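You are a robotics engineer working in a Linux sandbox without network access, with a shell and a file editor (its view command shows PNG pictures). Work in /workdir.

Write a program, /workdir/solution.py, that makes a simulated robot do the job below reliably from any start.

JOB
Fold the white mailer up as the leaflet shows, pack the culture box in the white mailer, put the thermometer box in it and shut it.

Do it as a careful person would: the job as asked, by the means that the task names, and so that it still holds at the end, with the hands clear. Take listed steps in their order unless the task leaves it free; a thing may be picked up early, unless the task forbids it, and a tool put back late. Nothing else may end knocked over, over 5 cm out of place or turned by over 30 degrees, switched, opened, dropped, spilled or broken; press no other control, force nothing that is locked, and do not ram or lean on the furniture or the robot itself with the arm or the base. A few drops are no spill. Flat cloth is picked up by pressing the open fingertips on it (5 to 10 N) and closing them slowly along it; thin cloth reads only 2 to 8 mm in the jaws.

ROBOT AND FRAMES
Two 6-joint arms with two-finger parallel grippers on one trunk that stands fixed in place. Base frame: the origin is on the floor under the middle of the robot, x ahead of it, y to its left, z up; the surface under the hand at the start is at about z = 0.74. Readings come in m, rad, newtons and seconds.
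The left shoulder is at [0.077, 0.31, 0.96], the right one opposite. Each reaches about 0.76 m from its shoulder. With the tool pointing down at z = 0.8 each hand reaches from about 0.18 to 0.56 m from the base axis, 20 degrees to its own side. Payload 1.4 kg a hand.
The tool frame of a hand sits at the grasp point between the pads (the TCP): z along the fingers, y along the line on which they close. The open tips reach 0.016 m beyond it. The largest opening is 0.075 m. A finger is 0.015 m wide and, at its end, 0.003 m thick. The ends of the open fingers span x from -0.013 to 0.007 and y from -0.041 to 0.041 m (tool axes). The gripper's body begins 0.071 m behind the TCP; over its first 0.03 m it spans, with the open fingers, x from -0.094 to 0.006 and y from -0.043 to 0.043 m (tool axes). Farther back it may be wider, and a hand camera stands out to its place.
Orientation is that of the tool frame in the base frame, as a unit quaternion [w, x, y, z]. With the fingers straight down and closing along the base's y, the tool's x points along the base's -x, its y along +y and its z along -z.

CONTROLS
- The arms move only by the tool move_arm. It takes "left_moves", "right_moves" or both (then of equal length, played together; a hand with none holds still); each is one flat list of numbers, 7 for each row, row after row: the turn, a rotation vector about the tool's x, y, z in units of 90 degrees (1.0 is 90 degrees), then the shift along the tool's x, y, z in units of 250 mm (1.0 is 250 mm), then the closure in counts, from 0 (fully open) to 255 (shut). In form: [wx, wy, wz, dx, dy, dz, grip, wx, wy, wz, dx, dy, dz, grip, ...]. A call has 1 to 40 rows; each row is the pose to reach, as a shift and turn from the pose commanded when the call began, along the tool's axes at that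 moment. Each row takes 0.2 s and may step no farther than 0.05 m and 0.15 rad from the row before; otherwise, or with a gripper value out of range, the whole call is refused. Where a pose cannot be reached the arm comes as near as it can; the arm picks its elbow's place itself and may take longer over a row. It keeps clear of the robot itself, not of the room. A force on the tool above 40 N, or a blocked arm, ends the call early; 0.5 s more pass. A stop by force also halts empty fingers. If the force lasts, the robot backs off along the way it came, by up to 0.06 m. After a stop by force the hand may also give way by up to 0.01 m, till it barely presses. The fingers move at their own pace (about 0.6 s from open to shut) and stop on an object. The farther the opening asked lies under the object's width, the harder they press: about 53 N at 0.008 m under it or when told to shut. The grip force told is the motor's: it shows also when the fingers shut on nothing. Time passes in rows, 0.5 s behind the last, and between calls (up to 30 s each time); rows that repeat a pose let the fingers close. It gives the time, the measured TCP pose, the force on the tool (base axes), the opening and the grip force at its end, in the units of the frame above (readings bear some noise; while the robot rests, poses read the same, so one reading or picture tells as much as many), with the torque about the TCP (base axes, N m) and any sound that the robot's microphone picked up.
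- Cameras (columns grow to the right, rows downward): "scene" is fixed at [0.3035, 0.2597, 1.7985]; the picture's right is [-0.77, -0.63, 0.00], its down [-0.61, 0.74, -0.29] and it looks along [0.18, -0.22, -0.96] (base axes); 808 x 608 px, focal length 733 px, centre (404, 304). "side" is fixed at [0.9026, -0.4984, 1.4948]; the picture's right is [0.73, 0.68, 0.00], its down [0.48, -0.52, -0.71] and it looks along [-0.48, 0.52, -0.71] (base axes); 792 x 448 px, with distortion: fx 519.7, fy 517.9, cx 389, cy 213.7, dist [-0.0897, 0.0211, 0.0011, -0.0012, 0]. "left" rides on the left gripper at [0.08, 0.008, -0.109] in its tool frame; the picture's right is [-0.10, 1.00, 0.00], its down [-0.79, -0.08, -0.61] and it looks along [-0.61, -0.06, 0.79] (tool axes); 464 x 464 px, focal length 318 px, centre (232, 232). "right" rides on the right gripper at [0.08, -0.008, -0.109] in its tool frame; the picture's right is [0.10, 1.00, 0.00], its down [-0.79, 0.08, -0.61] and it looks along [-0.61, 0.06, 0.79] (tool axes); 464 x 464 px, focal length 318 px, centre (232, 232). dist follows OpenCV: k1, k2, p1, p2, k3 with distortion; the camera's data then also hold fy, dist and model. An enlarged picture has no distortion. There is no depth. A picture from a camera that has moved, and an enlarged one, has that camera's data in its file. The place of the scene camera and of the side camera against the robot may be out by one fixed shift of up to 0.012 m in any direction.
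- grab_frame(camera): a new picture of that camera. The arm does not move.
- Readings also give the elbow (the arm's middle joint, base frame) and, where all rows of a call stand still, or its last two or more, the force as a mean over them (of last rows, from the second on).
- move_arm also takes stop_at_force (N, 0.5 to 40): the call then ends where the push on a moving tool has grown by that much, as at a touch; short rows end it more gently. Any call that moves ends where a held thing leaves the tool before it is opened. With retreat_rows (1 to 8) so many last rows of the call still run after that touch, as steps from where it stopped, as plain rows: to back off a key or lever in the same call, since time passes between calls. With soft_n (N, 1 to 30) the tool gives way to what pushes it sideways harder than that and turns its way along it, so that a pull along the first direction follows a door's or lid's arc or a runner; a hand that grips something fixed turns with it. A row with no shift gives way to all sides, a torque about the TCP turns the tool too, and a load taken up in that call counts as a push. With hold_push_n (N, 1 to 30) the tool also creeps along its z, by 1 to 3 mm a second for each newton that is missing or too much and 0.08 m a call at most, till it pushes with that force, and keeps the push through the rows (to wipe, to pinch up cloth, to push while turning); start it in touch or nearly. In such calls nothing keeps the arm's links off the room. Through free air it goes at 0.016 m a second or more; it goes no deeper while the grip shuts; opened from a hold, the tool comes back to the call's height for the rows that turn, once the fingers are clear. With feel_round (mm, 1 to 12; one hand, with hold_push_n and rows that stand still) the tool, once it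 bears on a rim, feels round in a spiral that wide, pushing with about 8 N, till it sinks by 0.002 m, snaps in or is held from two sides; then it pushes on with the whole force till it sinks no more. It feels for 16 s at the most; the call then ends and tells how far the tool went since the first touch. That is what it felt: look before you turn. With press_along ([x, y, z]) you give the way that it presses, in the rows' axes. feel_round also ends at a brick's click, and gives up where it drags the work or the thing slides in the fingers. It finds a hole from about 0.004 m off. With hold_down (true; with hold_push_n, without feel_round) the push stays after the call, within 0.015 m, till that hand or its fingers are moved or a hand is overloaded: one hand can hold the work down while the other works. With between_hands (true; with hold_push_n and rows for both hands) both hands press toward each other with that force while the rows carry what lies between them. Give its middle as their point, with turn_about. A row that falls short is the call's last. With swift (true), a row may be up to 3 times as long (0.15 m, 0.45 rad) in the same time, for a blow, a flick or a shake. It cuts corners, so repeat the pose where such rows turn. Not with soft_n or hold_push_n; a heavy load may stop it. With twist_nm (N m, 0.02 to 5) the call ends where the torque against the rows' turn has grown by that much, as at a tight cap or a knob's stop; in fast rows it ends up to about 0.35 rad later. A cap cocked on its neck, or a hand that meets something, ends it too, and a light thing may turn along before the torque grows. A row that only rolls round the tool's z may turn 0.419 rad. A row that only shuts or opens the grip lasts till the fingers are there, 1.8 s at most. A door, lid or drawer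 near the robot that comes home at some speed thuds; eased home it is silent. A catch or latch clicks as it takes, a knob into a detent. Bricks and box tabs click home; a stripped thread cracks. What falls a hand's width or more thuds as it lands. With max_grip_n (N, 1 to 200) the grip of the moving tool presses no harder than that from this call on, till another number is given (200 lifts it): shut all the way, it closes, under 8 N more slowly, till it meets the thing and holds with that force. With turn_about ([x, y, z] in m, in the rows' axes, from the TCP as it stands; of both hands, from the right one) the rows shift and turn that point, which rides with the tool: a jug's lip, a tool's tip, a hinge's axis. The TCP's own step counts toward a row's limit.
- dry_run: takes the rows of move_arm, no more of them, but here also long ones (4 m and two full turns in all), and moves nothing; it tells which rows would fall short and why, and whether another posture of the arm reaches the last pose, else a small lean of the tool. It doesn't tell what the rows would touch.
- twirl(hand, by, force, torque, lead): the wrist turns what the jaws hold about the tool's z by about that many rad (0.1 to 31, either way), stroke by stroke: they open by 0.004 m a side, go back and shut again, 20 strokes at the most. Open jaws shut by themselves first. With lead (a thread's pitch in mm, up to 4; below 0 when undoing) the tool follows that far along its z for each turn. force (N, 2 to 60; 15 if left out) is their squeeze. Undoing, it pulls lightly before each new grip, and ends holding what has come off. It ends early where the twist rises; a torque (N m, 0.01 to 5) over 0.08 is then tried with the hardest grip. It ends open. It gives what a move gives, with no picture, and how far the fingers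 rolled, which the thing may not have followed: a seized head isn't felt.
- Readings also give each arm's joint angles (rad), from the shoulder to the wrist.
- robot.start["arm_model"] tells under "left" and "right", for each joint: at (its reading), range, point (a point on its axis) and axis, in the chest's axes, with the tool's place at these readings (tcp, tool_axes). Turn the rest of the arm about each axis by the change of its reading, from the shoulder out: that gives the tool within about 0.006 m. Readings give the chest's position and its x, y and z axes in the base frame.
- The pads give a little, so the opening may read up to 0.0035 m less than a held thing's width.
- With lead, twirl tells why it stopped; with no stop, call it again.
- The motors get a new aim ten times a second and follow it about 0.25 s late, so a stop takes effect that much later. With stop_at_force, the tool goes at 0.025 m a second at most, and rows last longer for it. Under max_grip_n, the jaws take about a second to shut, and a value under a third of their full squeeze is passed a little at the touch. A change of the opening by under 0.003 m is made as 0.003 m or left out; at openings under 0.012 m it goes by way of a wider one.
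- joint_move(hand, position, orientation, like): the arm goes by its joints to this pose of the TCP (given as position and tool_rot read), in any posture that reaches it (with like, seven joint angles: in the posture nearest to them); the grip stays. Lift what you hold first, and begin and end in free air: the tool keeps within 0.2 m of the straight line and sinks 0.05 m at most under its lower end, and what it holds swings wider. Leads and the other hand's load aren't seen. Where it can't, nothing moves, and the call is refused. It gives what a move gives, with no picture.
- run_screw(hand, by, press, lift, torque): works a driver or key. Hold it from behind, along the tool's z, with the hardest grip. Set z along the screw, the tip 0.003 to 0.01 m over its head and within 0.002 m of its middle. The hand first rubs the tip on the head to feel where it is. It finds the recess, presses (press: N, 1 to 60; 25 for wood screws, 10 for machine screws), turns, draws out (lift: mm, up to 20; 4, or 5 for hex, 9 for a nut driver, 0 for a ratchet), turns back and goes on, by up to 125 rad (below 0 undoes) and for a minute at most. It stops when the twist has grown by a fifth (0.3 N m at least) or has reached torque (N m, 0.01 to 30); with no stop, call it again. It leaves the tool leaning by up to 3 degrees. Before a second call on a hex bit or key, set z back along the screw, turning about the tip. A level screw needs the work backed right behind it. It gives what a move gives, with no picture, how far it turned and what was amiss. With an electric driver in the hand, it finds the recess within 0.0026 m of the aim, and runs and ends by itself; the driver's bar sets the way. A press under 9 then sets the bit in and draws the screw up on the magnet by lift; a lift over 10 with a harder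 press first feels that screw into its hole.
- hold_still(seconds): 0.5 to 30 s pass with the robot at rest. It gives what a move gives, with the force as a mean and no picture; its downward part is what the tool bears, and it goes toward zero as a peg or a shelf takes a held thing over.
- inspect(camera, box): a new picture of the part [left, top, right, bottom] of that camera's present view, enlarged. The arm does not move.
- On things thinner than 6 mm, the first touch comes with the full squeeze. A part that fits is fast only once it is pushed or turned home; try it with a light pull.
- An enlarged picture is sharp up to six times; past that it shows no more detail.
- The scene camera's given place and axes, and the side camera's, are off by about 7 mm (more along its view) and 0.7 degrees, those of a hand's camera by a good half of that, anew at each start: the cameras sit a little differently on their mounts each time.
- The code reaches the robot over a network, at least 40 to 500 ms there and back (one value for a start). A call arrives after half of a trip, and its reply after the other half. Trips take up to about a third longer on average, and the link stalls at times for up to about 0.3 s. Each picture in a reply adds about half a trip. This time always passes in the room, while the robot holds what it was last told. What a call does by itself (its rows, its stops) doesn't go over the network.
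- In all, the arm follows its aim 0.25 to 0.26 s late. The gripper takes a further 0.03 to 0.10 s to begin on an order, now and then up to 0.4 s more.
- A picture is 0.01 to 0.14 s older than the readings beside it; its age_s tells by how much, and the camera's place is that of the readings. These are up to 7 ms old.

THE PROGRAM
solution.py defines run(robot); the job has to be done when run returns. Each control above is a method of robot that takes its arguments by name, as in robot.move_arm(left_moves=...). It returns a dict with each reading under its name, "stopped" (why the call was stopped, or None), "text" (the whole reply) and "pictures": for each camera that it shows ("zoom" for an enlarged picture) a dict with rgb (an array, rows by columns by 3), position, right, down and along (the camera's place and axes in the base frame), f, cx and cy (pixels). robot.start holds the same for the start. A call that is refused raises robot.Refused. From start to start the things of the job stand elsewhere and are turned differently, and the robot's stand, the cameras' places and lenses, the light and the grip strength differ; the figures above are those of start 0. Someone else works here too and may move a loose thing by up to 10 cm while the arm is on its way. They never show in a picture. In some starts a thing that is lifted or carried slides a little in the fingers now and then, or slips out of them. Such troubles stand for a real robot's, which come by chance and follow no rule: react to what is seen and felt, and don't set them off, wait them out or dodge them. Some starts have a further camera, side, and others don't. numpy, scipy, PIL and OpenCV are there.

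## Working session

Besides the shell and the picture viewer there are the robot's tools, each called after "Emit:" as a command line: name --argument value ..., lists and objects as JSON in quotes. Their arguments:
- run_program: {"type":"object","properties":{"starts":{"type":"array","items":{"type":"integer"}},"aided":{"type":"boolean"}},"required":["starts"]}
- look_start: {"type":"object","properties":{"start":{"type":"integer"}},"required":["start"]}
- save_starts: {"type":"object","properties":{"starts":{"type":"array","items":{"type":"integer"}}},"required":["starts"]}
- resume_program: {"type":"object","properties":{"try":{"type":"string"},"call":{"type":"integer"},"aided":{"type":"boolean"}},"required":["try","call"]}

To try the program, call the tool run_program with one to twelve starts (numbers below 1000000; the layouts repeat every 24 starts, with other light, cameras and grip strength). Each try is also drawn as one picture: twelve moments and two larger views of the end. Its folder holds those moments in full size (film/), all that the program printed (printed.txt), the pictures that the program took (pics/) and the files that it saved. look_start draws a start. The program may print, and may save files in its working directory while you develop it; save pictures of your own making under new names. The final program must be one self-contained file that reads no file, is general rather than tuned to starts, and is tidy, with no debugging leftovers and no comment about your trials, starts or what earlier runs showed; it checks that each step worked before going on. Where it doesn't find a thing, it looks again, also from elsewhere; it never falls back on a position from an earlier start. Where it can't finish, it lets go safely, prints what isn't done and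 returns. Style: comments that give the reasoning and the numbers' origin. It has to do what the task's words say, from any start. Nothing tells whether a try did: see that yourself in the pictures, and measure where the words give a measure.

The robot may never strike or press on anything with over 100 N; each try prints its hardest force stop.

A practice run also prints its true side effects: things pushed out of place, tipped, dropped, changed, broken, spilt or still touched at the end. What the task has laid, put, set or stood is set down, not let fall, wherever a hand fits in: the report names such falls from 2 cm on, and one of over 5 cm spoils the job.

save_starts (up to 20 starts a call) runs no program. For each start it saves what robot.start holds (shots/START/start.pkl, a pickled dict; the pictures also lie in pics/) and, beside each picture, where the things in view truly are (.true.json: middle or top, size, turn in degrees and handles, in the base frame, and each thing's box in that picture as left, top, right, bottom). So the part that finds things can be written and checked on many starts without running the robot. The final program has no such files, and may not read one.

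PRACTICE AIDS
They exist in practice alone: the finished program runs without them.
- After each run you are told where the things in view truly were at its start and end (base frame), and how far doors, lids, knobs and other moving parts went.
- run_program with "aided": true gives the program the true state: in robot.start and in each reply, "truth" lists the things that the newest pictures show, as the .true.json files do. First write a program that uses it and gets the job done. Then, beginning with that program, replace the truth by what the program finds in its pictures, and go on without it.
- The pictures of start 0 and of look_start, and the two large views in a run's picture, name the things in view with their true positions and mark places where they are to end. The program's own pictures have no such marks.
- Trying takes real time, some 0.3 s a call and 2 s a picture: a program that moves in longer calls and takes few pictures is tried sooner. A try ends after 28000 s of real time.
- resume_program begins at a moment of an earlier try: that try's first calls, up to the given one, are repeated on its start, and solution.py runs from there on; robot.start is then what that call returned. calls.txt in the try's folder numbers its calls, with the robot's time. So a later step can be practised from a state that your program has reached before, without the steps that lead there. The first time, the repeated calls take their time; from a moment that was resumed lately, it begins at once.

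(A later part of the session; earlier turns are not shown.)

```bash
cd /workdir/src; cat a_base.py b_model.py
```

```text
import copy
import re

import cv2
import numpy as np
from scipy.optimize import least_squares
from scipy.spatial.transform import Rotation

HANDS = ("left", "right")
SIDE = {"left": 1.0, "right": -1.0}
EX, EY, EZ = np.eye(3)
TABLE = 0.74


def unit(v):
    v = np.asarray(v, float)
    return v / np.linalg.norm(v)


def turn(axis, angle):
    """Rotation matrix about a unit axis."""
    x, y, z = axis
    k = np.array([[0, -z, y], [z, 0, -x], [-y, x, 0]], float)
    return np.eye(3) + np.sin(angle) * k + (1 - np.cos(angle)) * (k @ k)


def rotmat(v):
    a = np.linalg.norm(v)
    return turn(np.asarray(v) / a, a) if a > 1e-12 else np.eye(3)


def rotvec(r):
    return Rotation.from_matrix(r).as_rotvec()


def pose(r=None, p=None):
    t = np.eye(4)
    if r is not None:
        t[:3, :3] = r
    if p is not None:
        t[:3, 3] = p
    return t


def inv(t):
    return pose(t[:3, :3].T, -t[:3, :3].T @ t[:3, 3])


def apply(t, p):
    return np.asarray(p, float) @ t[:3, :3].T + t[:3, 3]


def twist(v):
    """Pose from six numbers: a rotation vector and a shift."""
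    return pose(rotmat(v[:3]), v[3:6])


def about(point, axis, angle):
    r = turn(axis, angle)
    return pose(r, np.asarray(point, float) - r @ point)


def frame(z, x):
    """Tool axes with the fingers along z and the camera's side towards x."""
    z = unit(z)
    x = unit(np.asarray(x, float) - z * np.dot(x, z))
    return np.stack([x, np.cross(z, x), z], 1)


def blend(a, b, s):
    r = a[:3, :3] @ rotmat(s * rotvec(a[:3, :3].T @ b[:3, :3]))
    return pose(r, a[:3, 3] + s * (b[:3, 3] - a[:3, 3]))


def apart(a, b):
    """Distance and angle between two poses."""
    c = (np.trace(a[:3, :3].T @ b[:3, :3]) - 1) / 2
    return np.linalg.norm(a[:3, 3] - b[:3, 3]), np.arccos(np.clip(c, -1, 1))


def wrap(a):
    return (a + np.pi) % (2 * np.pi) - np.pi


# ---------------------------------------------------------------- the arms
# The links are those of robot.start["arm_model"], turned to the joint angles
# Q_REF: upper arm upright, forearm level, fingers straight down.
Q_REF = np.array([0, 0, np.pi / 2, np.pi / 2, np.pi / 2, 0])
Q_MIN = np.array([-2.583, -1.536, 0.035, -1.536, 0.035, -2.059])
Q_MAX = np.array([3.019, 2.059, 3.054, 1.536, 3.107, 2.059])
R_DOWN = np.diag([-1.0, 1.0, -1.0])
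WRIST_IN_TOOL = np.array([-0.044, 0.0, -0.1663])
UPPER, FORE, FORE_BEND = 0.264, np.hypot(0.245, 0.06), np.arctan2(0.06, 0.245)


def joint_lines(hand):
    s = SIDE[hand]
    points = np.array([[0.06, 0.3 * s, 0.96], [0.08, 0.3 * s, 0.96], [0.08, 0.3 * s, 1.224],
                       [0.325, 0.3 * s, 1.284], [0.325, 0.3 * s, 1.21], [0.325, 0.3 * s, 1.21]])
    axes = np.array([-s * EZ, EY, EY, EY, s * EX, s * EZ])
    return points, axes


LINES = {hand: joint_lines(hand) for hand in HANDS}


def forward(hand, q):
    """Tool pose, and the joints' points and axes, at the joint angles q."""
    points, axes = LINES[hand]
    r, p = np.eye(3), np.zeros(3)
    pts, axs = np.zeros((6, 3)), np.zeros((6, 3))
    for i in range(6):
        pts[i], axs[i] = r @ points[i] + p, r @ axes[i]
        r = r @ turn(axes[i], q[i] - Q_REF[i])
        p = pts[i] - r @ points[i]
    r = r @ R_DOWN
    return pose(r, pts[5] - r @ WRIST_IN_TOOL), pts, axs


def inverse(hand, t):
    """Joint angles (elbow up) for a tool pose, and the least margin to a limit in rad."""
    s = SIDE[hand]
    w = apply(t, WRIST_IN_TOOL) - LINES[hand][0][0]
    yaw = np.arctan2(w[1], w[0])
    m = turn(EZ, -yaw) @ t[:3, :3] @ R_DOWN
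    pitch = np.arctan2(m[0, 2], m[2, 2])
    lean = -np.arcsin(np.clip(m[1, 2], -1, 1))
    roll = np.arctan2(m[1, 0], m[1, 1])
    x = np.hypot(w[0], w[1]) - 0.02 + 0.074 * np.sin(pitch)
    z = w[2] + 0.074 * np.cos(pitch)
    d = np.hypot(x, z)
    spare = UPPER + FORE - d
    d = np.clip(d, 0.02, UPPER + FORE - 1e-6)
    q2 = np.arctan2(x, z) - np.arccos((UPPER ** 2 + d * d - FORE ** 2) / (2 * UPPER * d))
    q3 = np.pi - np.arccos((UPPER ** 2 + FORE ** 2 - d * d) / (2 * UPPER * FORE)) + FORE_BEND
    q = np.array([-s * yaw, q2, q3, pitch - q2 - q3 + np.pi, s * lean + np.pi / 2, s * roll])
    # A stretched elbow counts as a limit too: 0.01 m of spare reach is worth 0.1 rad.
    return q, min((q - Q_MIN).min(), (Q_MAX - q).min(), 10 * spare)
from a_base import *


# -------------------------------------------------------------- the mailer
# Mailer frame: origin in the middle of the floor panel's underside, x along the
# floor, y towards the lid. The outline (mm) was traced from a rectified picture
# of the blank. Each panel is a stiff plate; its crease lies at half thickness.
BOARD = 0.003
FRONT_Y, SIDE_X, WALL = 0.0615, 0.1033, 0.063


def both_halves(half):
    """A polygon that is symmetric about x = 0, from its half at x > 0."""
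    return half + [(-x, y) for x, y in reversed(half)]


def make_panels():
    """name: (parent, point on the crease, crease axis, outline), all in the flat blank."""
    notch = [(11.1, -124.7), (9.8, -119.4), (5.9, -115.4), (1.5, -114.0)]
    table = {
        "floor": (None, (0, 0), EX, both_halves([(103.3, -61.5), (103.3, 61.5)])),
        "front": ("floor", (0, -61.5), -EX, both_halves(notch[::-1] + [(101, -124.7), (101, -61.5)])),
        "back": ("floor", (0, 61.5), EX, both_halves([(101, 61.5), (101, 125.5)])),
        "lid": ("back", (0, 124.5), EX, both_halves([(93, 124.5), (93, 245.5)])),
        "tuck": ("lid", (0, 244.1), EX, both_halves(
            [(87.6, 244.1), (87.7, 280), (86, 288.4), (81.3, 295.3), (74.2, 300.1), (66, 302)])),
    }
    ear = [(100, 65.1), (154, 65.1), (157.9, 69), (157.9, 106.8), (133, 120.6), (100, 122.6)]
    tab = [(234.9, 20.3), (238, 22.5), (238, 42.3), (234.9, 44.6), (234.9, 55.9), (173, 58.7)]
    wing = [(92.2, 128.2), (101.5, 129.3), (110.3, 133.4), (119.3, 140.3), (128.9, 150.7),
            (146.6, 178.5), (146.5, 219), (92.2, 238.6)]
    outer = [(103.3, 61.5), (109.7, 63.2), (167.5, 63.2)]
    for s in (1, -1):
        for name, parent, x, outline in [
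                ("outer", "floor", 103.3, outer + [(x, -y) for x, y in outer[::-1]]),
                ("top", ("outer", s), 166.3, [(166.3, 58.7), (173, 58.7), (173, -58.7), (166.3, -58.7)]),
                ("inner", ("top", s), 173.0, tab + [(x, -y) for x, y in tab[::-1]]),
                ("front ear", "front", 100.0, [(x, -y) for x, y in ear]),
                ("back ear", "back", 100.0, ear),
                ("wing", "lid", 92.2, wing)]:
            table[name, s] = (parent, (s * x, 0), -s * EY, [(s * x, y) for x, y in outline])
    panels = {}
    for name, (parent, point, axis, outline) in table.items():
        outline = np.array(outline, float) / 1000
        after = np.roll(outline, -1, 0)
        if np.sum(outline[:, 0] * after[:, 1] - outline[:, 1] * after[:, 0]) < 0:
            outline = outline[::-1]
        panels[name] = (parent, np.array([point[0] / 1000, point[1] / 1000, BOARD / 2]), axis, outline)
    return panels


PANELS = make_panels()
CREASES = [name for name in PANELS if name != "floor"]
SLOTS = [np.array([(x - 2.3, y + 13), (x + 2.3, y + 13), (x + 2.3, y - 13), (x - 2.3, y - 13)]) / 1000
         for x in (-97.2, 97.2) for y in (-32.5, 32.5)]


def panel_poses(base, angles):
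    """For each panel, the pose that takes points of the flat blank to their places."""
    poses = {"floor": base}
    for name in CREASES:
        parent, point, axis, _ = PANELS[name]
        a = angles.get(name, 0.0)
        poses[name] = poses[parent] @ about(point, axis, a) if a else poses[parent]
    return poses


def inside(outline, pts):
    """Which of the points (..., 2) lie inside a polygon."""
    x, y = pts[..., 0], pts[..., 1]
    result = np.zeros(x.shape, bool)
    for (x0, y0), (x1, y1) in zip(outline, np.roll(outline, -1, 0)):
        if y0 != y1:
            result ^= ((y0 > y) != (y1 > y)) & (x < x0 + (y - y0) * (x1 - x0) / (y1 - y0))
    return result


def along_outline(outline, step):
    """Evenly spread points on a polygon, with the outward normals."""
    pts, normals = [], []
    for a, b in zip(outline, np.roll(outline, -1, 0)):
        length = np.linalg.norm(b - a)
        if length < 0.004:
            continue
        n = max(1, int(round(length / step)))
        pts += [a + (b - a) * (i + 0.5) / n for i in range(n)]
        normals += [np.array([b[1] - a[1], a[0] - b[0]]) / length] * n
    return np.array(pts), np.array(normals)


def blank_outline(step):
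    """Points and outward normals on the rim of the flat blank's upper face, slots included."""
    found = [along_outline(p[3], step) for p in PANELS.values()] + [along_outline(s, step) for s in SLOTS]
    pts, normals = (np.concatenate(c) for c in zip(*found))
    free = np.ones(len(pts), bool)
    for p in PANELS.values():
        free &= ~inside(p[3], pts + 0.0035 * normals)
    for s in SLOTS:
        free |= inside(s, pts + 0.0035 * normals)
    pts, normals = pts[free], normals[free]
    return np.c_[pts, np.full(len(pts), BOARD)], np.c_[normals, np.zeros(len(pts))]


# --------------------------------------------------------------- the hands
TIP_Z, OPEN = 0.016, 0.075


def box_corners(xs, ys, zs):
    return np.array([(x, y, z) for x in xs for y in ys for z in zs], float)


def hand_parts(opening):
    """Convex pieces of a hand (tool frame), measured in pictures of it from three sides."""
    h = 500 * opening
    parts = []
    for s in (1, -1):
        # A finger is a wedge: (x from, x to, z, thickness) in mm.
        cuts = [(-6, 6.5, 16, 3), (-26, 6.5, -7, 7.5), (-66, 7, -42, 18), (-97, 7, -64, 24), (-97, 7, -73, 24)]
        for pair in zip(cuts, cuts[1:]):
            parts.append(np.concatenate([box_corners((a, b), (s * h, s * (h + t)), (z,)) for a, b, z, t in pair]))
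    parts.append(box_corners((-98, 8), (-max(49, h + 24), max(49, h + 24)), (-96, -71)))
    parts.append(box_corners((-92, -12), (-32, 32), (-150, -96)))
    parts.append(box_corners((-78, -10), (-38, 38), (-215, -150)))
    parts.append(box_corners((-14, 80), (-14, 14), (-128, -114)))
    parts.append(box_corners((72, 108), (-22, 22), (-140, -104)))
    return [p / 1000 for p in parts]
```

```bash
cd /workdir/src; cat d_rig.py
```

```text
from c_shape import *


# ------------------------------------------------- where the hands truly are
def gravity_torques(hand, q):
    """Rough torques of the arm's own weight; they only serve to scale its sag."""
    t, pts, axes = forward(hand, q)
    masses = np.array([0, 1.4, 1.0, 0.45, 0.4, 0.6])
    centres = np.array([pts[0], (pts[1] + pts[2]) / 2, (pts[2] + pts[3]) / 2, (pts[3] + pts[4]) / 2, pts[5],
                        apply(t, [-0.044, 0, -0.09])])
    moments = np.cumsum((masses[:, None] * centres)[::-1], 0)[::-1] - np.cumsum(masses[::-1])[::-1, None] * pts
    return -9.81 * (moments[:, 1] * axes[:, 0] - moments[:, 0] * axes[:, 1])


class Arm:
    """The readings come from the motors. What lies between them and the true tool pose is
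    fitted at each start: the joints' zero errors, sag and play, and the place of the arm's foot."""

    # zero errors (rad), sag (rad / N m), play (rad), foot (rad, m): typical values and their spread
    MEAN = np.r_[np.zeros(6), [0, 7e-4, 5e-4, 9e-3, 0.012, 0], [-0.0023, -0.0012, -5e-4, -9e-4, -0.0025, -0.0013],
                 [0, -0.015, 0, 0, 0, 0]]
    SIGMA = np.r_[[0.02, 0.015, 0.02, 0.05, 0.04, 0.03], [1e-6, 5e-4, 1e-3, 5e-3, 8e-3, 1e-6], np.full(6, 8e-4),
                  [0.006, 0.01, 0.015, 0.025, 0.025, 0.005]]
    # How far a command has to lead each joint before friction lets it move (rad), as read in free air.
    FRICTION = np.array([0.0065, 0.027, 0.019, 0.024, 0.016, 0.012])
    # The joints' stiffness (N m / rad), from the forces read while pressing on the table.
    STIFFNESS = np.array([70, 75, 70, 12, 10, 8])

    def __init__(self, hand):
        self.hand = hand
        self.errors = self.MEAN.copy()
        self.mount = None
        self.friction = self.FRICTION.copy()
        self.droop = np.zeros(6)
        self.q = None
        self.heading = np.zeros(6)
        self.command = None
        self.goal = None
        self.lags = []
        self.opening = OPEN
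        self.grip_limit = 200
        self.sent = None
        self.carrying = self.jolted = False

    def foot(self, errors):
        shoulder = pose(None, LINES[self.hand][0][0])
        return shoulder @ twist(errors[18:]) @ inv(shoulder)

    def true_pose(self, q=None, heading=None, errors=None):
        q, heading = (self.q, self.heading) if q is None else (q, heading)
        e = self.errors if errors is None else errors
        bent = q + e[:6] + e[6:12] * gravity_torques(self.hand, q) + e[12:18] * heading
        return self.foot(e) @ forward(self.hand, bent)[0]

    def motor_angles(self, t):
        """Motor angles that put the tool truly at t (play aside), and their margin to the limits."""
        e = self.errors
        q, margin = inverse(self.hand, inv(self.foot(e)) @ t)
        q = q - e[:6] - e[6:12] * gravity_torques(self.hand, q)
        return q, min(margin, (q - Q_MIN).min(), (Q_MAX - q).min())

    def tip(self):
        """Where the fingertip that the hand works with truly is."""
        return apply(self.true_pose(), [0, self.goal.y, TIP_Z])

    def miss(self):
        return self.goal.tip() - self.tip()

    def shortfall(self):
        """The further force that would bring the fingertip from where it is to where it should be."""
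        t, pts, axes = forward(self.hand, self.q)
        levers = np.cross(axes, apply(t, [0, self.goal.y, TIP_Z]) - pts)
        return np.linalg.solve(levers.T @ (levers / self.STIFFNESS[:, None]), self.miss())

    def calibrate(self, told_mount, fingers, views):
        """Fit the errors to camera poses that were measured on the blank."""
        def weight(information, floor):
            spread = np.linalg.inv(information + np.eye(6)) + np.diag(floor ** 2)
            return np.linalg.cholesky(np.linalg.inv(spread)).T

        # What the model leaves unexplained is about 2 mrad and 0.5 mm.
        weights = [weight(v[3], np.array([0.002] * 3 + [0.0005] * 3)) for v in views]
        finger_weight = weight(fingers[1], np.array([0.002] * 3 + [0.0005] * 3))

        def misses(x):
            errors, mount = self.MEAN + x[:24] * self.SIGMA, told_mount @ twist(x[24:] * MOUNT_SIGMA)
            out = [x, finger_weight @ (x[24:] * MOUNT_SIGMA - fingers[0])]
            for (q, heading, seen, _), w in zip(views, weights):
                d = inv(seen) @ self.true_pose(q, heading, errors) @ mount
                out.append(w @ np.r_[rotvec(d[:3, :3]), d[:3, 3]])
            return np.concatenate(out)

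        fit = least_squares(misses, np.zeros(30), loss="soft_l1", f_scale=2.5, max_nfev=25)
        self.errors = self.MEAN + fit.x[:24] * self.SIGMA
        self.mount = told_mount @ twist(fit.x[24:] * MOUNT_SIGMA)
        return np.sqrt(np.mean(fit.fun[36:] ** 2))


class Trouble(Exception):
    """A step went wrong; the text says how."""


class Aim:
    """What a hand is to do at one moment: its true pose, its opening, and the force (base
    axes) with which it pushes at a fingertip, which lies at this y of the tool."""

    def __init__(self, t, gap, push=0, y=0.0):
        self.t, self.gap, self.push, self.y = t, gap, np.zeros(3) + push, y

    def tip(self):
        return apply(self.t, [0, self.y, TIP_Z])

    def towards(self, other, s):
        """Part of the way to another aim; the fingertip goes straight."""
        y = self.y + s * (other.y - self.y)
        r = blend(self.t, other.t, s)[:3, :3]
        tip = self.tip() + s * (other.tip() - self.tip())
        return Aim(pose(r, tip - r @ [0, y, TIP_Z]), self.gap + s * (other.gap - self.gap),
                   self.push + s * (other.push - self.push), y)

    def shifted(self, by):
        return Aim(pose(None, by) @ self.t, self.gap, y=self.y)

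    def pushing(self, force):
        aim = copy.copy(self)
        aim.push = np.zeros(3) + force
        return aim


def through(start, aims, step=0.012):
    """One aim for each row of 0.2 s: at most step (m), and 6 rad or 600 N for each metre of it."""
    path = []
    for b in aims:
        a = path[-1] if path else start
        d, turned = apart(a.t, b.t)
        n = int(max(d, turned / 6, np.linalg.norm(b.push - a.push) / 600, abs(b.gap - a.gap) / 2) / step) + 1
        path += [a.towards(b, (i + 1) / n) for i in range(n)]
    return path


class Rig:
    """Both arms, driven along true poses with their errors and friction allowed for."""

    def __init__(self, robot):
        self.robot = robot
        self.arms = {hand: Arm(hand) for hand in HANDS}
        self.reply = None
        self.clicks = 0
        self.note(robot.start)
        for hand, arm in self.arms.items():
            arm.mount = inv(self.read_pose(hand)) @ Picture(robot.start["pictures"][hand]).told

    def read_pose(self, hand):
        w, x, y, z = self.reply[hand + "_tool_rot"]
        return pose(Rotation.from_quat([x, y, z, w]).as_matrix(), self.reply[hand + "_position"])

    def note(self, reply):
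        self.reply = reply
        self.clicks += sum(line.count("click") for line in reply["text"].splitlines() if line.startswith("heard"))
        for hand, arm in self.arms.items():
            arm.q = np.array(reply[hand + "_joint angles"])[[0, 1, 3, 4, 5, 6]]
            arm.opening = reply[hand + "_gripper_width"]
        return reply

    def take_over(self, hand):
        """Rows count from the last command, which no reading tells: give one that is known."""
        arm = self.arms[hand]
        t = forward(hand, arm.q)[0]
        x, y, z, w = Rotation.from_matrix(t[:3, :3]).as_quat()
        self.note(self.robot.joint_move(hand=hand, position=t[:3, 3].tolist(), orientation=[w, x, y, z],
                                        like=np.insert(arm.q, 2, 0).tolist()))
        arm.command, arm.jolted = t, False
        self.resume(hand)

    def resume(self, hand):
        """Go on from where a hand truly is."""
        arm = self.arms[hand]
        arm.goal = Aim(arm.true_pose(), arm.goal.gap if arm.goal else OPEN)

    def commands(self, arm, path):
        """Joint commands for a path. The joints are springs with friction: each is led by its
        friction the way it moves, and by the twist that gives the wanted force."""
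        mark, out = arm.motor_angles(arm.goal.t)[0], []
        for aim in path:
            q, margin = arm.motor_angles(aim.t)
            if margin < -0.03:
                raise Trouble("the %s hand cannot reach %s" % (arm.hand, np.round(aim.tip(), 3)))
            # A joint turns round only once the path has gone back by more than the readings' grain.
            moved = np.abs(q - mark) > np.where((q - mark) * arm.heading > 0, 0, 0.002)
            arm.heading = np.where(moved, np.sign(q - mark), arm.heading)
            mark = np.where(moved, q, mark)
            lead = arm.heading * (arm.friction - arm.errors[12:18]) - arm.droop
            t, pts, axes = forward(arm.hand, q)
            lead += np.cross(axes, apply(t, [0, aim.y, TIP_Z]) - pts) @ aim.push / arm.STIFFNESS
            out.append(np.r_[np.clip(q + lead, Q_MIN + 0.002, Q_MAX - 0.002), aim.gap])
        arm.goal = path[-1]
        return out

    def follow(self, rest=1, **paths):
        """Move the named hands along their paths, together; rest more rows let them settle."""
        wanted = [self.commands(self.arms[hand], path) for hand, path in paths.items()]
        steps = [np.array([qs[min(k, len(qs) - 1)] for qs in wanted]) for k in range(max(map(len, wanted)) + rest)]
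        while steps:
            steps = self.play(list(paths), steps)

    def play(self, hands, steps):
        """One call of move_arm for the first of these joint commands; returns those still to do."""
        arms = [self.arms[hand] for hand in hands]
        last = np.array([np.r_[inverse(arm.hand, arm.command)[0], q[6]] for arm, q in zip(arms, steps[0])])
        rows = []
        for step in steps:
            # Rows are put in where a step would pass the robot's limits of 0.05 m and 0.15 rad.
            gaps = [apart(forward(hand, a)[0], forward(hand, b)[0]) for hand, a, b in zip(hands, last, step)]
            n = max(max(int(d / 0.046), int(a / 0.14)) for d, a in gaps) + 1
            rows += [last + (step - last) * (i + 1) / n for i in range(n)]
            last = step
        moves = {}
        for k, arm in enumerate(arms):
            numbers = []
            for row in rows[:40]:
                t = forward(arm.hand, row[k])[0]
                d = inv(arm.command) @ t
                numbers += [*(rotvec(d[:3, :3]) / (np.pi / 2)), *(d[:3, 3] / 0.25), round(255 * np.clip(1 - row[k, 6] / OPEN, 0, 1))]
            moves[arm.hand + "_moves"] = [float(v) for v in numbers]
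            arm.command, arm.sent = t, row[k]
        reply = self.note(self.robot.move_arm(**moves, max_grip_n=min(arm.grip_limit for arm in arms)))
        trouble = reply["stopped"] or next((key for key in reply if "out of reach" in key), None)
        if not trouble:
            return rows[40:]
        if "now the measured one" not in trouble:
            for hand in hands:
                self.take_over(hand)
            raise Trouble(trouble)
        # A stop leaves both hands with commands that are known only roughly.
        for hand, arm in self.arms.items():
            arm.command, arm.jolted = self.read_pose(hand), True
        row = re.search(r"row (\d+)", trouble)
        if "held thing" in trouble and row and not any(arm.carrying for arm in arms):
            # A flap that slides off a pad counts as a lost load, which it is not.
            for hand, arm in self.arms.items():
                if hand not in hands and arm.goal.push.any():
                    self.play([hand], [arm.sent[None]] * 2)
            return rows[int(row.group(1)):]
        for hand in HANDS:
            self.resume(hand)
        raise Trouble(trouble)

    def go(self, hand, *aims, step=0.012, rest=1):
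        self.follow(rest, **{hand: through(self.arms[hand].goal, aims, step)})

    def arrive(self, hand, *aims, step=0.012, within=0.0025):
        """Go through free air, and once or twice more if the fingertip ends too far off."""
        self.go(hand, *aims, step=step, rest=2)
        for _ in range(2):
            if np.linalg.norm(self.arms[hand].miss()) > within:
                self.resume(hand)
                self.go(hand, aims[-1], rest=2)

    def swing(self, hand, target, start=None, step=0.035):
        """A path to an aim that is straight in the joints, for long ways through free air."""
        arm = self.arms[hand]
        start = start or arm.goal
        a, b = arm.motor_angles(start.t)[0], arm.motor_angles(target.t)[0]
        n = max(int(np.abs(b - a).max() / (3 * step)), int(apart(start.t, target.t)[0] / step)) + 1
        return [Aim(arm.true_pose(a + (b - a) * (i + 1) / n, 0), target.gap) for i in range(n - 1)] + [target]

    def learn_friction(self, hand):
        """After a move through free air, each joint trails its command by its friction and droop."""
        arm = self.arms[hand]
        arm.lags.append((arm.heading, inverse(hand, arm.command)[0] - arm.q))
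        headings, lags = (np.array(v) for v in zip(*arm.lags))
        for i in range(6):
            rows = np.r_[np.c_[headings[:, i], -np.ones(len(lags))], np.eye(2)]
            arm.friction[i], arm.droop[i] = np.linalg.lstsq(rows, np.r_[lags[:, i], arm.FRICTION[i], 0], rcond=None)[0]

    def hand_picture(self, hand):
        arm = self.arms[hand]
        pic = Picture(self.robot.grab_frame(camera=hand)["pictures"][hand])
        pic.pose = arm.true_pose() @ arm.mount
        pic.hide([apply(arm.true_pose(), p) for p in hand_parts(arm.opening)[:9]], 6)
        return pic

    def body(self, hand):
        """Convex pieces that cover a hand and its arm."""
        arm = self.arms[hand]
        t = arm.true_pose()
        pts = apply(arm.foot(arm.errors), forward(hand, arm.q)[1])
        ball = 0.05 * np.concatenate([np.eye(3), -np.eye(3), box_corners(*[(-0.577, 0.577)] * 3)])
        links = [np.concatenate([pts[i] + ball, pts[i + 1] + ball]) for i in (1, 2, 3)]
        return [apply(t, p) for p in hand_parts(arm.opening)] + links
```

```bash
cd /workdir/src; cat c_see.py c_shape.py
```

```text
from b_model import *


# ---------------------------------------------------------------- pictures
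class Picture:
    """One picture with its pinhole camera; pose has the axes right, down, along."""

    def __init__(self, data):
        self.rgb = np.ascontiguousarray(data["rgb"])
        self.f, self.centre = data["f"], np.array([data["cx"], data["cy"]]) - 0.5
        if data.get("dist") is not None:
            had = np.array([[self.f, 0, self.centre[0]], [0, data.get("fy", self.f), self.centre[1]], [0, 0, 1]])
            wanted = had.copy()
            wanted[1, 1] = self.f
            self.rgb = cv2.undistort(self.rgb, had, np.asarray(data["dist"], float), None, wanted)
        u, _, vt = np.linalg.svd(np.stack([data["right"], data["down"], data["along"]], 1))
        self.told = pose(u @ vt, data["position"])
        self.pose = self.told
        self.hidden = np.zeros(self.rgb.shape[:2], np.uint8)
        # The wood is brown and the board white: the blue channel parts them best.
        self.blue = cv2.GaussianBlur(self.rgb[..., 2].astype(np.float32), (0, 0), 0.7)

    def project(self, pts, at=None):
        p = apply(inv(self.pose if at is None else at), pts)
        return self.centre + self.f * p[..., :2] / np.maximum(p[..., 2:], 0.01)

    def on_plane(self, uv, z):
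        uv = np.asarray(uv, float)
        rays = np.concatenate([(uv - self.centre) / self.f, np.ones(uv.shape[:-1] + (1,))], -1) @ self.pose[:3, :3].T
        return self.pose[:3, 3] + rays * (z - self.pose[2, 3]) / np.minimum(rays[..., 2:], -1e-3)

    def hide(self, parts, margin):
        """Mark the pixels that these convex pieces cover, and a margin in pixels round them."""
        for part in parts:
            depth = apply(inv(self.pose), part)[:, 2]
            if depth.max() > 0.02:
                hull = cv2.convexHull(np.clip(self.project(part), -9999, 9999).astype(np.int32))
                cv2.fillConvexPoly(self.hidden, hull, 1)
                cv2.polylines(self.hidden, [hull], True, 1, 2 * margin + 1)

    def usable(self, uv):
        h, w = self.hidden.shape
        x, y = np.round(uv[..., 0]).astype(int), np.round(uv[..., 1]).astype(int)
        within = (x > 1) & (y > 1) & (x < w - 2) & (y < h - 2)
        return within & (self.hidden[np.clip(y, 0, h - 1), np.clip(x, 0, w - 1)] == 0)


def sample(image, uv):
    uv = uv.astype(np.float32)
    return cv2.remap(image, uv[..., 0], uv[..., 1], cv2.INTER_LINEAR, borderMode=cv2.BORDER_REPLICATE)


def picture_normals(pic, pts, normals, tangents):
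    """Pixels of rim points, and the rim's outward normals in the picture."""
    uv = pic.project(pts)
    t = pic.project(pts + 1e-3 * tangents) - uv
    n = np.stack([t[:, 1], -t[:, 0]], 1) / np.maximum(np.linalg.norm(t, axis=1), 1e-9)[:, None]
    flip = np.sum(n * (pic.project(pts + 1e-3 * normals) - uv), 1) < 0
    n[flip] *= -1
    return uv, n


def seek_rim(pic, uv, n, reach):
    """Along each normal, the nearest strong step from white board to something darker."""
    steps = np.arange(-reach - 2, reach + 2.01, 0.5 if reach < 8 else 1.0)
    k = 2 if reach < 8 else 1
    line = uv[:, None] + steps[None, :, None] * n[:, None]
    v = sample(pic.blue, line)
    drop = (v[:, :-2 * k] - v[:, 2 * k:]) * pic.usable(line)[:, k:-k]
    strength = drop / (v[:, :-2 * k] + 25)
    score = np.minimum(strength, 0.25) * (1 - 0.5 * (steps[k:-k] / (reach + 2)) ** 2)
    score[:, 1:-1] *= (drop[:, 1:-1] >= drop[:, :-2]) & (drop[:, 1:-1] >= drop[:, 2:])
    i = np.argmax(score[:, 1:-1], 1) + 1
    rows = np.arange(len(uv))
    a, b, c = drop[rows, i - 1], drop[rows, i], drop[rows, i + 1]
    fine = np.clip(0.5 * (a - c) / np.minimum(a - 2 * b + c, -1e-6), -0.5, 0.5)
    offset = steps[k:-k][i] + fine * (steps[1] - steps[0])
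    return uv + offset[:, None] * n, (score[rows, i] > 0.06) & pic.usable(uv)


def solve(residuals, x, prior, scale, rounds=4):
    """Gauss-Newton with Cauchy weights; prior(x) gives further residuals in sigmas.

    Returns the solution and the information matrix of the data alone.
    """
    x = np.array(x, float)
    for _ in range(rounds):
        r, p = residuals(x), prior(x)
        nudged = [x + 1e-5 * e for e in np.eye(len(x))]
        j = np.stack([residuals(y) - r for y in nudged], 1) / 1e-5
        jp = np.stack([prior(y) - p for y in nudged], 1) / 1e-5
        w = 1 / (1 + (r / scale) ** 2) / scale ** 2
        information = j.T @ (w[:, None] * j)
        x -= np.linalg.solve(information + jp.T @ jp, j.T @ (w * r) + jp.T @ p)
    return x, information


RIM, RIM_OUT = blank_outline(0.004)
# How far a hand camera may sit off its told place (rad, m): the task's figures.
MOUNT_SIGMA = np.array([0.005] * 3 + [0.003, 0.003, 0.005])


def place_camera(pic, base, reaches=(40, 40, 25, 15, 8, 4, 3, 3)):
    """Move a picture's camera till the flat blank at base fits what it shows.

    Returns the information matrix of the camera's pose (a twist in its own frame)
    and the share of the rim in view that was found within a pixel.
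    """
    pts, out = apply(base, RIM), RIM_OUT @ base[:3, :3].T
    start = pic.pose
    x = np.zeros(6)
    sigma = np.array([0.06] * 3 + [0.015] * 3)
    for reach in reaches:
        uv, n = picture_normals(pic, pts, out, np.cross(EZ, out))
        seen, ok = seek_rim(pic, uv, n, reach)
        if ok.sum() < 20:
            return np.zeros((6, 6)), 0.0
        x, information = solve(lambda v: np.sum((pic.project(pts[ok], start @ twist(v)) - seen[ok]) * n[ok], 1),
                               x, lambda v: v / sigma, max(0.6, reach / 5), 3)
        pic.pose = start @ twist(x)
    miss = np.abs(np.sum((pic.project(pts) - seen) * n, 1))
    return information, np.sum(ok & (miss < 1)) / max(1, pic.usable(uv).sum())


def finger_rim(opening):
    """Points, outward normals and tangents of the fingers' outline as their own camera sees it.

    The shape (mm) was fitted to hand-camera pictures at several openings. The fingers
    travel 4.4 % farther than the opening reads, as their pads overlap when shut.
    """
    half = 522 * opening
    back, thick = [-10, -5, 0, 6, 12, 20, 30, 40], [2.9, 3.8, 4.7, 5.7, 7.0, 10.4, 14.6, 18.8]
    rim = []
    for s in (1, -1):
        for b in np.arange(-10, 38, 2.0):
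            t, t1 = np.interp([b, b + 1], back, thick)
            rim.append([(6.5, s * (half + t), -b), (0, s, 0), (0, s * (t1 - t), -1)])
        if opening > 0.03:
            rim += [[(-6 - k, s * (half - 1.26 + 0.071 * k), 16 - k), (0, -s, 0), (-1, 0, -1)] for k in range(3, 45, 3)]
        rim += [[(6.5, s * (half + (1.2 if opening > 0.03 else 0.3)), 16.6), (1, 0, 1), (0, 1, 0)]] * 3
    rim = np.array(rim, float)
    return rim[:, 0] / 1000, rim[:, 1], rim[:, 2]


def fit_mount(shots, mount):
    """The camera's true place on its hand, from the fingers' outline in (picture, opening) pairs."""
    x = np.zeros(6)
    views = []
    for pic, opening in shots:
        view = copy.copy(pic)
        view.hidden = np.zeros_like(pic.hidden)
        view.blue = cv2.GaussianBlur(pic.rgb[..., 0].astype(np.float32), (0, 0), 0.7)
        views.append((view, finger_rim(opening)))
    for reach in (24, 24, 14, 8, 4, 3, 3):
        found = []
        for view, (pts, normals, tangents) in views:
            view.pose = mount @ twist(x)
            uv, n = picture_normals(view, pts, normals, tangents)
            seen, ok = seek_rim(view, uv, -n, reach)
            found.append((view, pts[ok], seen[ok], n[ok]))
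        x, information = solve(
            lambda v: np.concatenate([np.sum((w.project(p, mount @ twist(v)) - s) * n, 1) for w, p, s, n in found]),
            x, lambda v: v / MOUNT_SIGMA, max(0.5, reach / 5), 3)
    return x, information / len(shots)


def find_blank(pic):
    """Rough pose of the flat blank: its outline is matched to the white patches of a top view."""
    cell = 0.005
    xs, ys = np.arange(-0.1, 1.1, cell), np.arange(-0.7, 0.7, cell)
    grid = np.stack(list(np.meshgrid(xs, ys)) + [np.full((len(ys), len(xs)), TABLE)], -1)
    uv = pic.project(grid)
    known = pic.usable(uv)
    blue = sample(cv2.blur(pic.blue, (3, 3)), uv)
    level = cv2.threshold(blue[known].astype(np.uint8), 0, 255, cv2.THRESH_OTSU)[0]
    white = np.where(known, np.where(blue > level, 1, -1), 0).astype(np.float32)
    half = 68
    best = (-np.inf,)
    for yaw in np.radians(np.arange(0, 360, 3)):
        shape = np.zeros((2 * half + 1, 2 * half + 1), np.uint8)
        for panel in PANELS.values():
            corners = (panel[3] @ turn(EZ, yaw)[:2, :2].T / cell + half) * 16
            cv2.fillPoly(shape, [np.round(corners).astype(np.int32)], 1, shift=4)
        inner_band = shape - cv2.erode(shape, np.ones((7, 7), np.uint8))
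        outer_band = cv2.dilate(shape, np.ones((7, 7), np.uint8)) - shape
        template = (0.2 * shape + inner_band - outer_band.astype(float)).astype(np.float32)
        match = cv2.matchTemplate(white, template / np.abs(template).sum(), cv2.TM_CCORR)
        _, score, _, (i, j) = cv2.minMaxLoc(match)
        if score > best[0]:
            best = (score, pose(turn(EZ, yaw), [xs[i + half], ys[j + half], TABLE]))
    return best[1], best[0]


def slid(base, v):
    """A pose on the table, turned by v[0] and shifted by v[1:3] in its own axes."""
    return base @ pose(turn(EZ, v[0]), [v[1], v[2], 0])


def place_blank(pic, base, reaches=(20, 12, 6, 3, 3)):
    """Slide the flat blank till it fits the picture; also gives the share of its rim that was found."""
    for reach in reaches:
        out = RIM_OUT @ base[:3, :3].T
        uv, n = picture_normals(pic, apply(base, RIM), out, np.cross(EZ, out))
        seen, ok = seek_rim(pic, uv, n, reach)

        def misses(v):
            return np.sum((pic.project(apply(slid(base, v), RIM[ok])) - seen[ok]) * n[ok], 1)

        x, _ = solve(misses, np.zeros(3), lambda v: v / 0.1, max(0.6, reach / 5), 3)
        share = np.sum(np.abs(misses(x)) < 2) / max(1, pic.usable(uv).sum())
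        base = slid(base, x)
    return base, share
from c_see import *

# ------------------------------------------------ the mailer, partly folded
NAMES = list(PANELS)


def lineage(name):
    """A panel and those between it and the floor."""
    return [] if name is None else [name] + lineage(PANELS[name][0])


# MOVED[i, j]: crease j carries panel i.
MOVED = np.array([[crease in lineage(name) for crease in CREASES] for name in NAMES])


def blank_map():
    """Which panel covers each square millimetre of the flat blank (-1 for none)."""
    grid = np.stack(np.meshgrid(np.arange(-320, 320), np.arange(-320, 320), indexing="ij"), -1) / 1000 + 0.0005
    labels = np.full(grid.shape[:2], -1)
    for i, name in enumerate(NAMES):
        labels[inside(PANELS[name][3], grid)] = i
    for slot in SLOTS:
        labels[inside(slot, grid)] = -1
    return labels


BLANK_MAP = blank_map()


def panel_under(pts):
    cells = np.clip(np.floor(pts * 1000) + 320, 0, 639).astype(int)
    return BLANK_MAP[cells[..., 0], cells[..., 1]]


def panel_edges(step=0.005):
    """Points on all panels' edges: place, outward normal, panel, and whether the edge is a cut."""
    found = [along_outline(PANELS[name][3], step) + (i,) for i, name in enumerate(NAMES)]
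    found += [along_outline(slot, step) + (0,) for slot in SLOTS]
    pts, out = (np.concatenate([f[k] for f in found]) for k in (0, 1))
    owner = np.concatenate([np.full(len(f[0]), f[2]) for f in found])
    kin = np.array([[PANELS[a][0] == b or PANELS[b][0] == a or a == b for b in NAMES] + [False] for a in NAMES])
    return np.c_[pts, np.zeros(len(pts))], np.c_[out, np.zeros(len(pts))], owner, ~kin[owner, panel_under(pts + 0.002 * out)]


EDGE_AT, EDGE_OUT, EDGE_OWNER, EDGE_CUT = panel_edges()


def board_depth(pic, poses, uv):
    """How deep in the picture the nearest board lies at these pixels (inf for none)."""
    cameras = np.linalg.inv(poses) @ pic.pose
    rays = np.c_[(uv - pic.centre) / pic.f, np.ones(len(uv))] @ cameras[:, :3, :3].transpose(0, 2, 1)
    eyes = cameras[:, None, :3, 3]
    depth = (np.clip(eyes[..., 2], 0, BOARD) - eyes[..., 2]) / (rays[..., 2] + 1e-12)
    hit = panel_under(eyes[..., :2] + depth[..., None] * rays[..., :2]) == np.arange(len(NAMES))[:, None]
    return np.where(hit & (depth > 0), depth, np.inf).min(0)


def expected_steps(pic, base, angles):
    """Where a picture should step from white board to dark: to the table, or to a cut edge,
    which shows the brown flutes. Gives points, pixels, normals towards the dark, and panels."""
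    poses = panel_poses(base, angles)
    poses = np.array([poses[name] for name in NAMES])
    r, eye = poses[EDGE_OWNER, :3, :3], pic.pose[:3, 3]
    middle = np.einsum("nij,nj->ni", r, EDGE_AT + EZ * BOARD / 2) + poses[EDGE_OWNER, :3, 3]
    out = np.einsum("nij,nj->ni", r, EDGE_OUT)
    face = r[:, :, 2] * np.sign(np.sum(r[:, :, 2] * (eye - middle), 1))[:, None]
    near, far = middle + face * BOARD / 2, middle - face * BOARD / 2
    uv, n = picture_normals(pic, near, out - 0.05 * face * np.sign(np.sum(out * (eye - middle), 1))[:, None],
                            np.cross(face, out))
    far_uv = pic.project(far)
    width = np.maximum(np.sum((far_uv - uv) * n, 1), 0)
    within, beyond = board_depth(pic, poses, np.r_[uv - 2.5 * n, uv + (width[:, None] + 2.5) * n]).reshape(2, -1)
    shown = (np.minimum(within, beyond) > (near - eye) @ pic.pose[:3, 2] - 0.006) & pic.usable(uv)
    band = EDGE_CUT & (width > 1.5)
    first = shown & np.isfinite(within) & (band | np.isinf(beyond) & (EDGE_CUT | (width < 1.5)))
    second = shown & band & np.isfinite(beyond)
    third = shown & ~EDGE_CUT & (width >= 1.5) & np.isinf(beyond)
    return (np.r_[near[first], far[second | third]], np.r_[uv[first], far_uv[second | third]],
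            np.r_[n[first], (n * np.where(second, -1, 1)[:, None])[second | third]],
            np.r_[EDGE_OWNER[first], EDGE_OWNER[second | third]])


def step_strength(pic, uv, n, slack=1.5):
    """1 where a clear step to the dark lies within slack pixels, down to 0 where there is none."""
    if not len(uv):
        return np.zeros(0)
    offsets = np.arange(-slack - 1.5, slack + 1.51, 1.0)
    v = sample(pic.blue, uv[:, None] + offsets[None, :, None] * n[:, None])
    return np.clip(((v[:, :-3] - v[:, 3:]) / (v[:, :-3] + 25)).max(1) / 0.2, 0, 1)


def fit_shape(pics, base, angles, give, reaches=(12, 6, 3, 3)):
    """Slide the mailer and turn its creases, each by about its give (rad) at most, till it fits the
    pictures. The first camera is taken as exact; the others, on the hands, may give a little."""
    start = np.array([angles.get(name, 0.0) for name in CREASES])
    a, count = start.copy(), 3 + len(CREASES)
    pics = [copy.copy(pic) for pic in pics]
    sigma = np.r_[0.1, 0.02, 0.02, [give[name] for name in CREASES], np.tile([0.005] * 3 + [0.0015] * 3, len(pics) - 1)]
    given = np.zeros(len(sigma) - count)
    for reach in reaches:
        poses = panel_poses(base, dict(zip(CREASES, a)))
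        pivots = np.array([base[:3, 3]] + [apply(poses[name], PANELS[name][1]) for name in CREASES])
        axes = np.array([EZ] + [poses[name][:3, :3] @ PANELS[name][2] for name in CREASES])
        rows, misses = [np.zeros((0, len(sigma)))], [[]]
        for k, pic in enumerate(pics):
            pts, uv, n, owner = expected_steps(pic, base, dict(zip(CREASES, a)))
            if len(pts) < 10:
                continue
            seen, ok = seek_rim(pic, uv, n, reach)
            ways = np.zeros((len(pts), len(sigma), 3))
            swings = np.cross(axes, pts[:, None] - pivots)
            ways[:, 0], ways[:, 1:3], ways[:, 3:count] = swings[:, 0], base[:3, :2].T, swings[:, 1:] * MOVED[owner][..., None]
            if k:
                own = count + 6 * (k - 1)
                ways[:, own:own + 3] = np.cross(pts[:, None] - pic.pose[:3, 3], pic.pose[:3, :3].T)
                ways[:, own + 3:own + 6] = -pic.pose[:3, :3].T
            rows.append(np.sum((pic.project(pts[:, None] + 1e-4 * ways) - uv[:, None]) * n[:, None], 2)[ok] / 1e-4)
            misses.append(np.sum((seen - uv) * n, 1)[ok])
        j, miss = np.concatenate(rows), np.concatenate(misses)
        scale, x = max(0.7, reach / 4), np.zeros(len(sigma))
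        for _ in range(4):
            # Points on one edge err together, so each counts as if it were 3 times less sure.
            w = 1 / (1 + ((miss - j @ x) / scale) ** 2) / (3 * scale) ** 2
            x = np.linalg.solve(j.T @ (w[:, None] * j) + np.diag(sigma ** -2),
                                j.T @ (w * miss) + np.r_[0, 0, 0, start - a, -given] / sigma ** 2)
        base, a, given = slid(base, x), a + x[3:count], given + x[count:]
        for pic, v in zip(pics[1:], x[count:].reshape(-1, 6)):
            pic.pose = pic.pose @ twist(v)
    return Shape(pics, base, dict(zip(CREASES, a)))


class Shape:
    """A pose of the mailer with its creases' angles, and how well the pictures bear it out."""

    def __init__(self, pics, base, angles, slack=1.5):
        self.pics, self.base, self.angles = pics, base, angles
        steps = [expected_steps(pic, base, angles) for pic in pics]
        self.owner = np.concatenate([s[3] for s in steps])
        self.strength = np.concatenate([step_strength(pic, s[1], s[2], slack) for pic, s in zip(pics, steps)])
        self.score = np.sum(self.strength - 0.5)

    def share(self, *names):
        """The share of these panels' edges (of all, if none is named) that the pictures show."""
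        mine = np.isin(self.owner, [NAMES.index(name) for name in names or NAMES])
        return self.strength[mine].sum() / max(mine.sum(), 5)

    def searched(self, give, crease, low, high):
        """The best fit with one crease anywhere between two angles (degrees)."""
        tried = np.radians(np.arange(low, high + 1, 1.5 if crease in ("back", "lid") else 3))
        scores = np.array([Shape(self.pics, self.base, {**self.angles, crease: a}, 3).score for a in tried])
        padded = np.r_[-np.inf, scores, -np.inf]
        peaks = sorted(np.flatnonzero((scores >= padded[:-2]) & (scores > padded[2:])), key=lambda i: -scores[i])
        fits = [fit_shape(self.pics, self.base, {**self.angles, crease: tried[i]}, give) for i in peaks[:2]]
        return max([self] + fits, key=lambda shape: shape.score)
```

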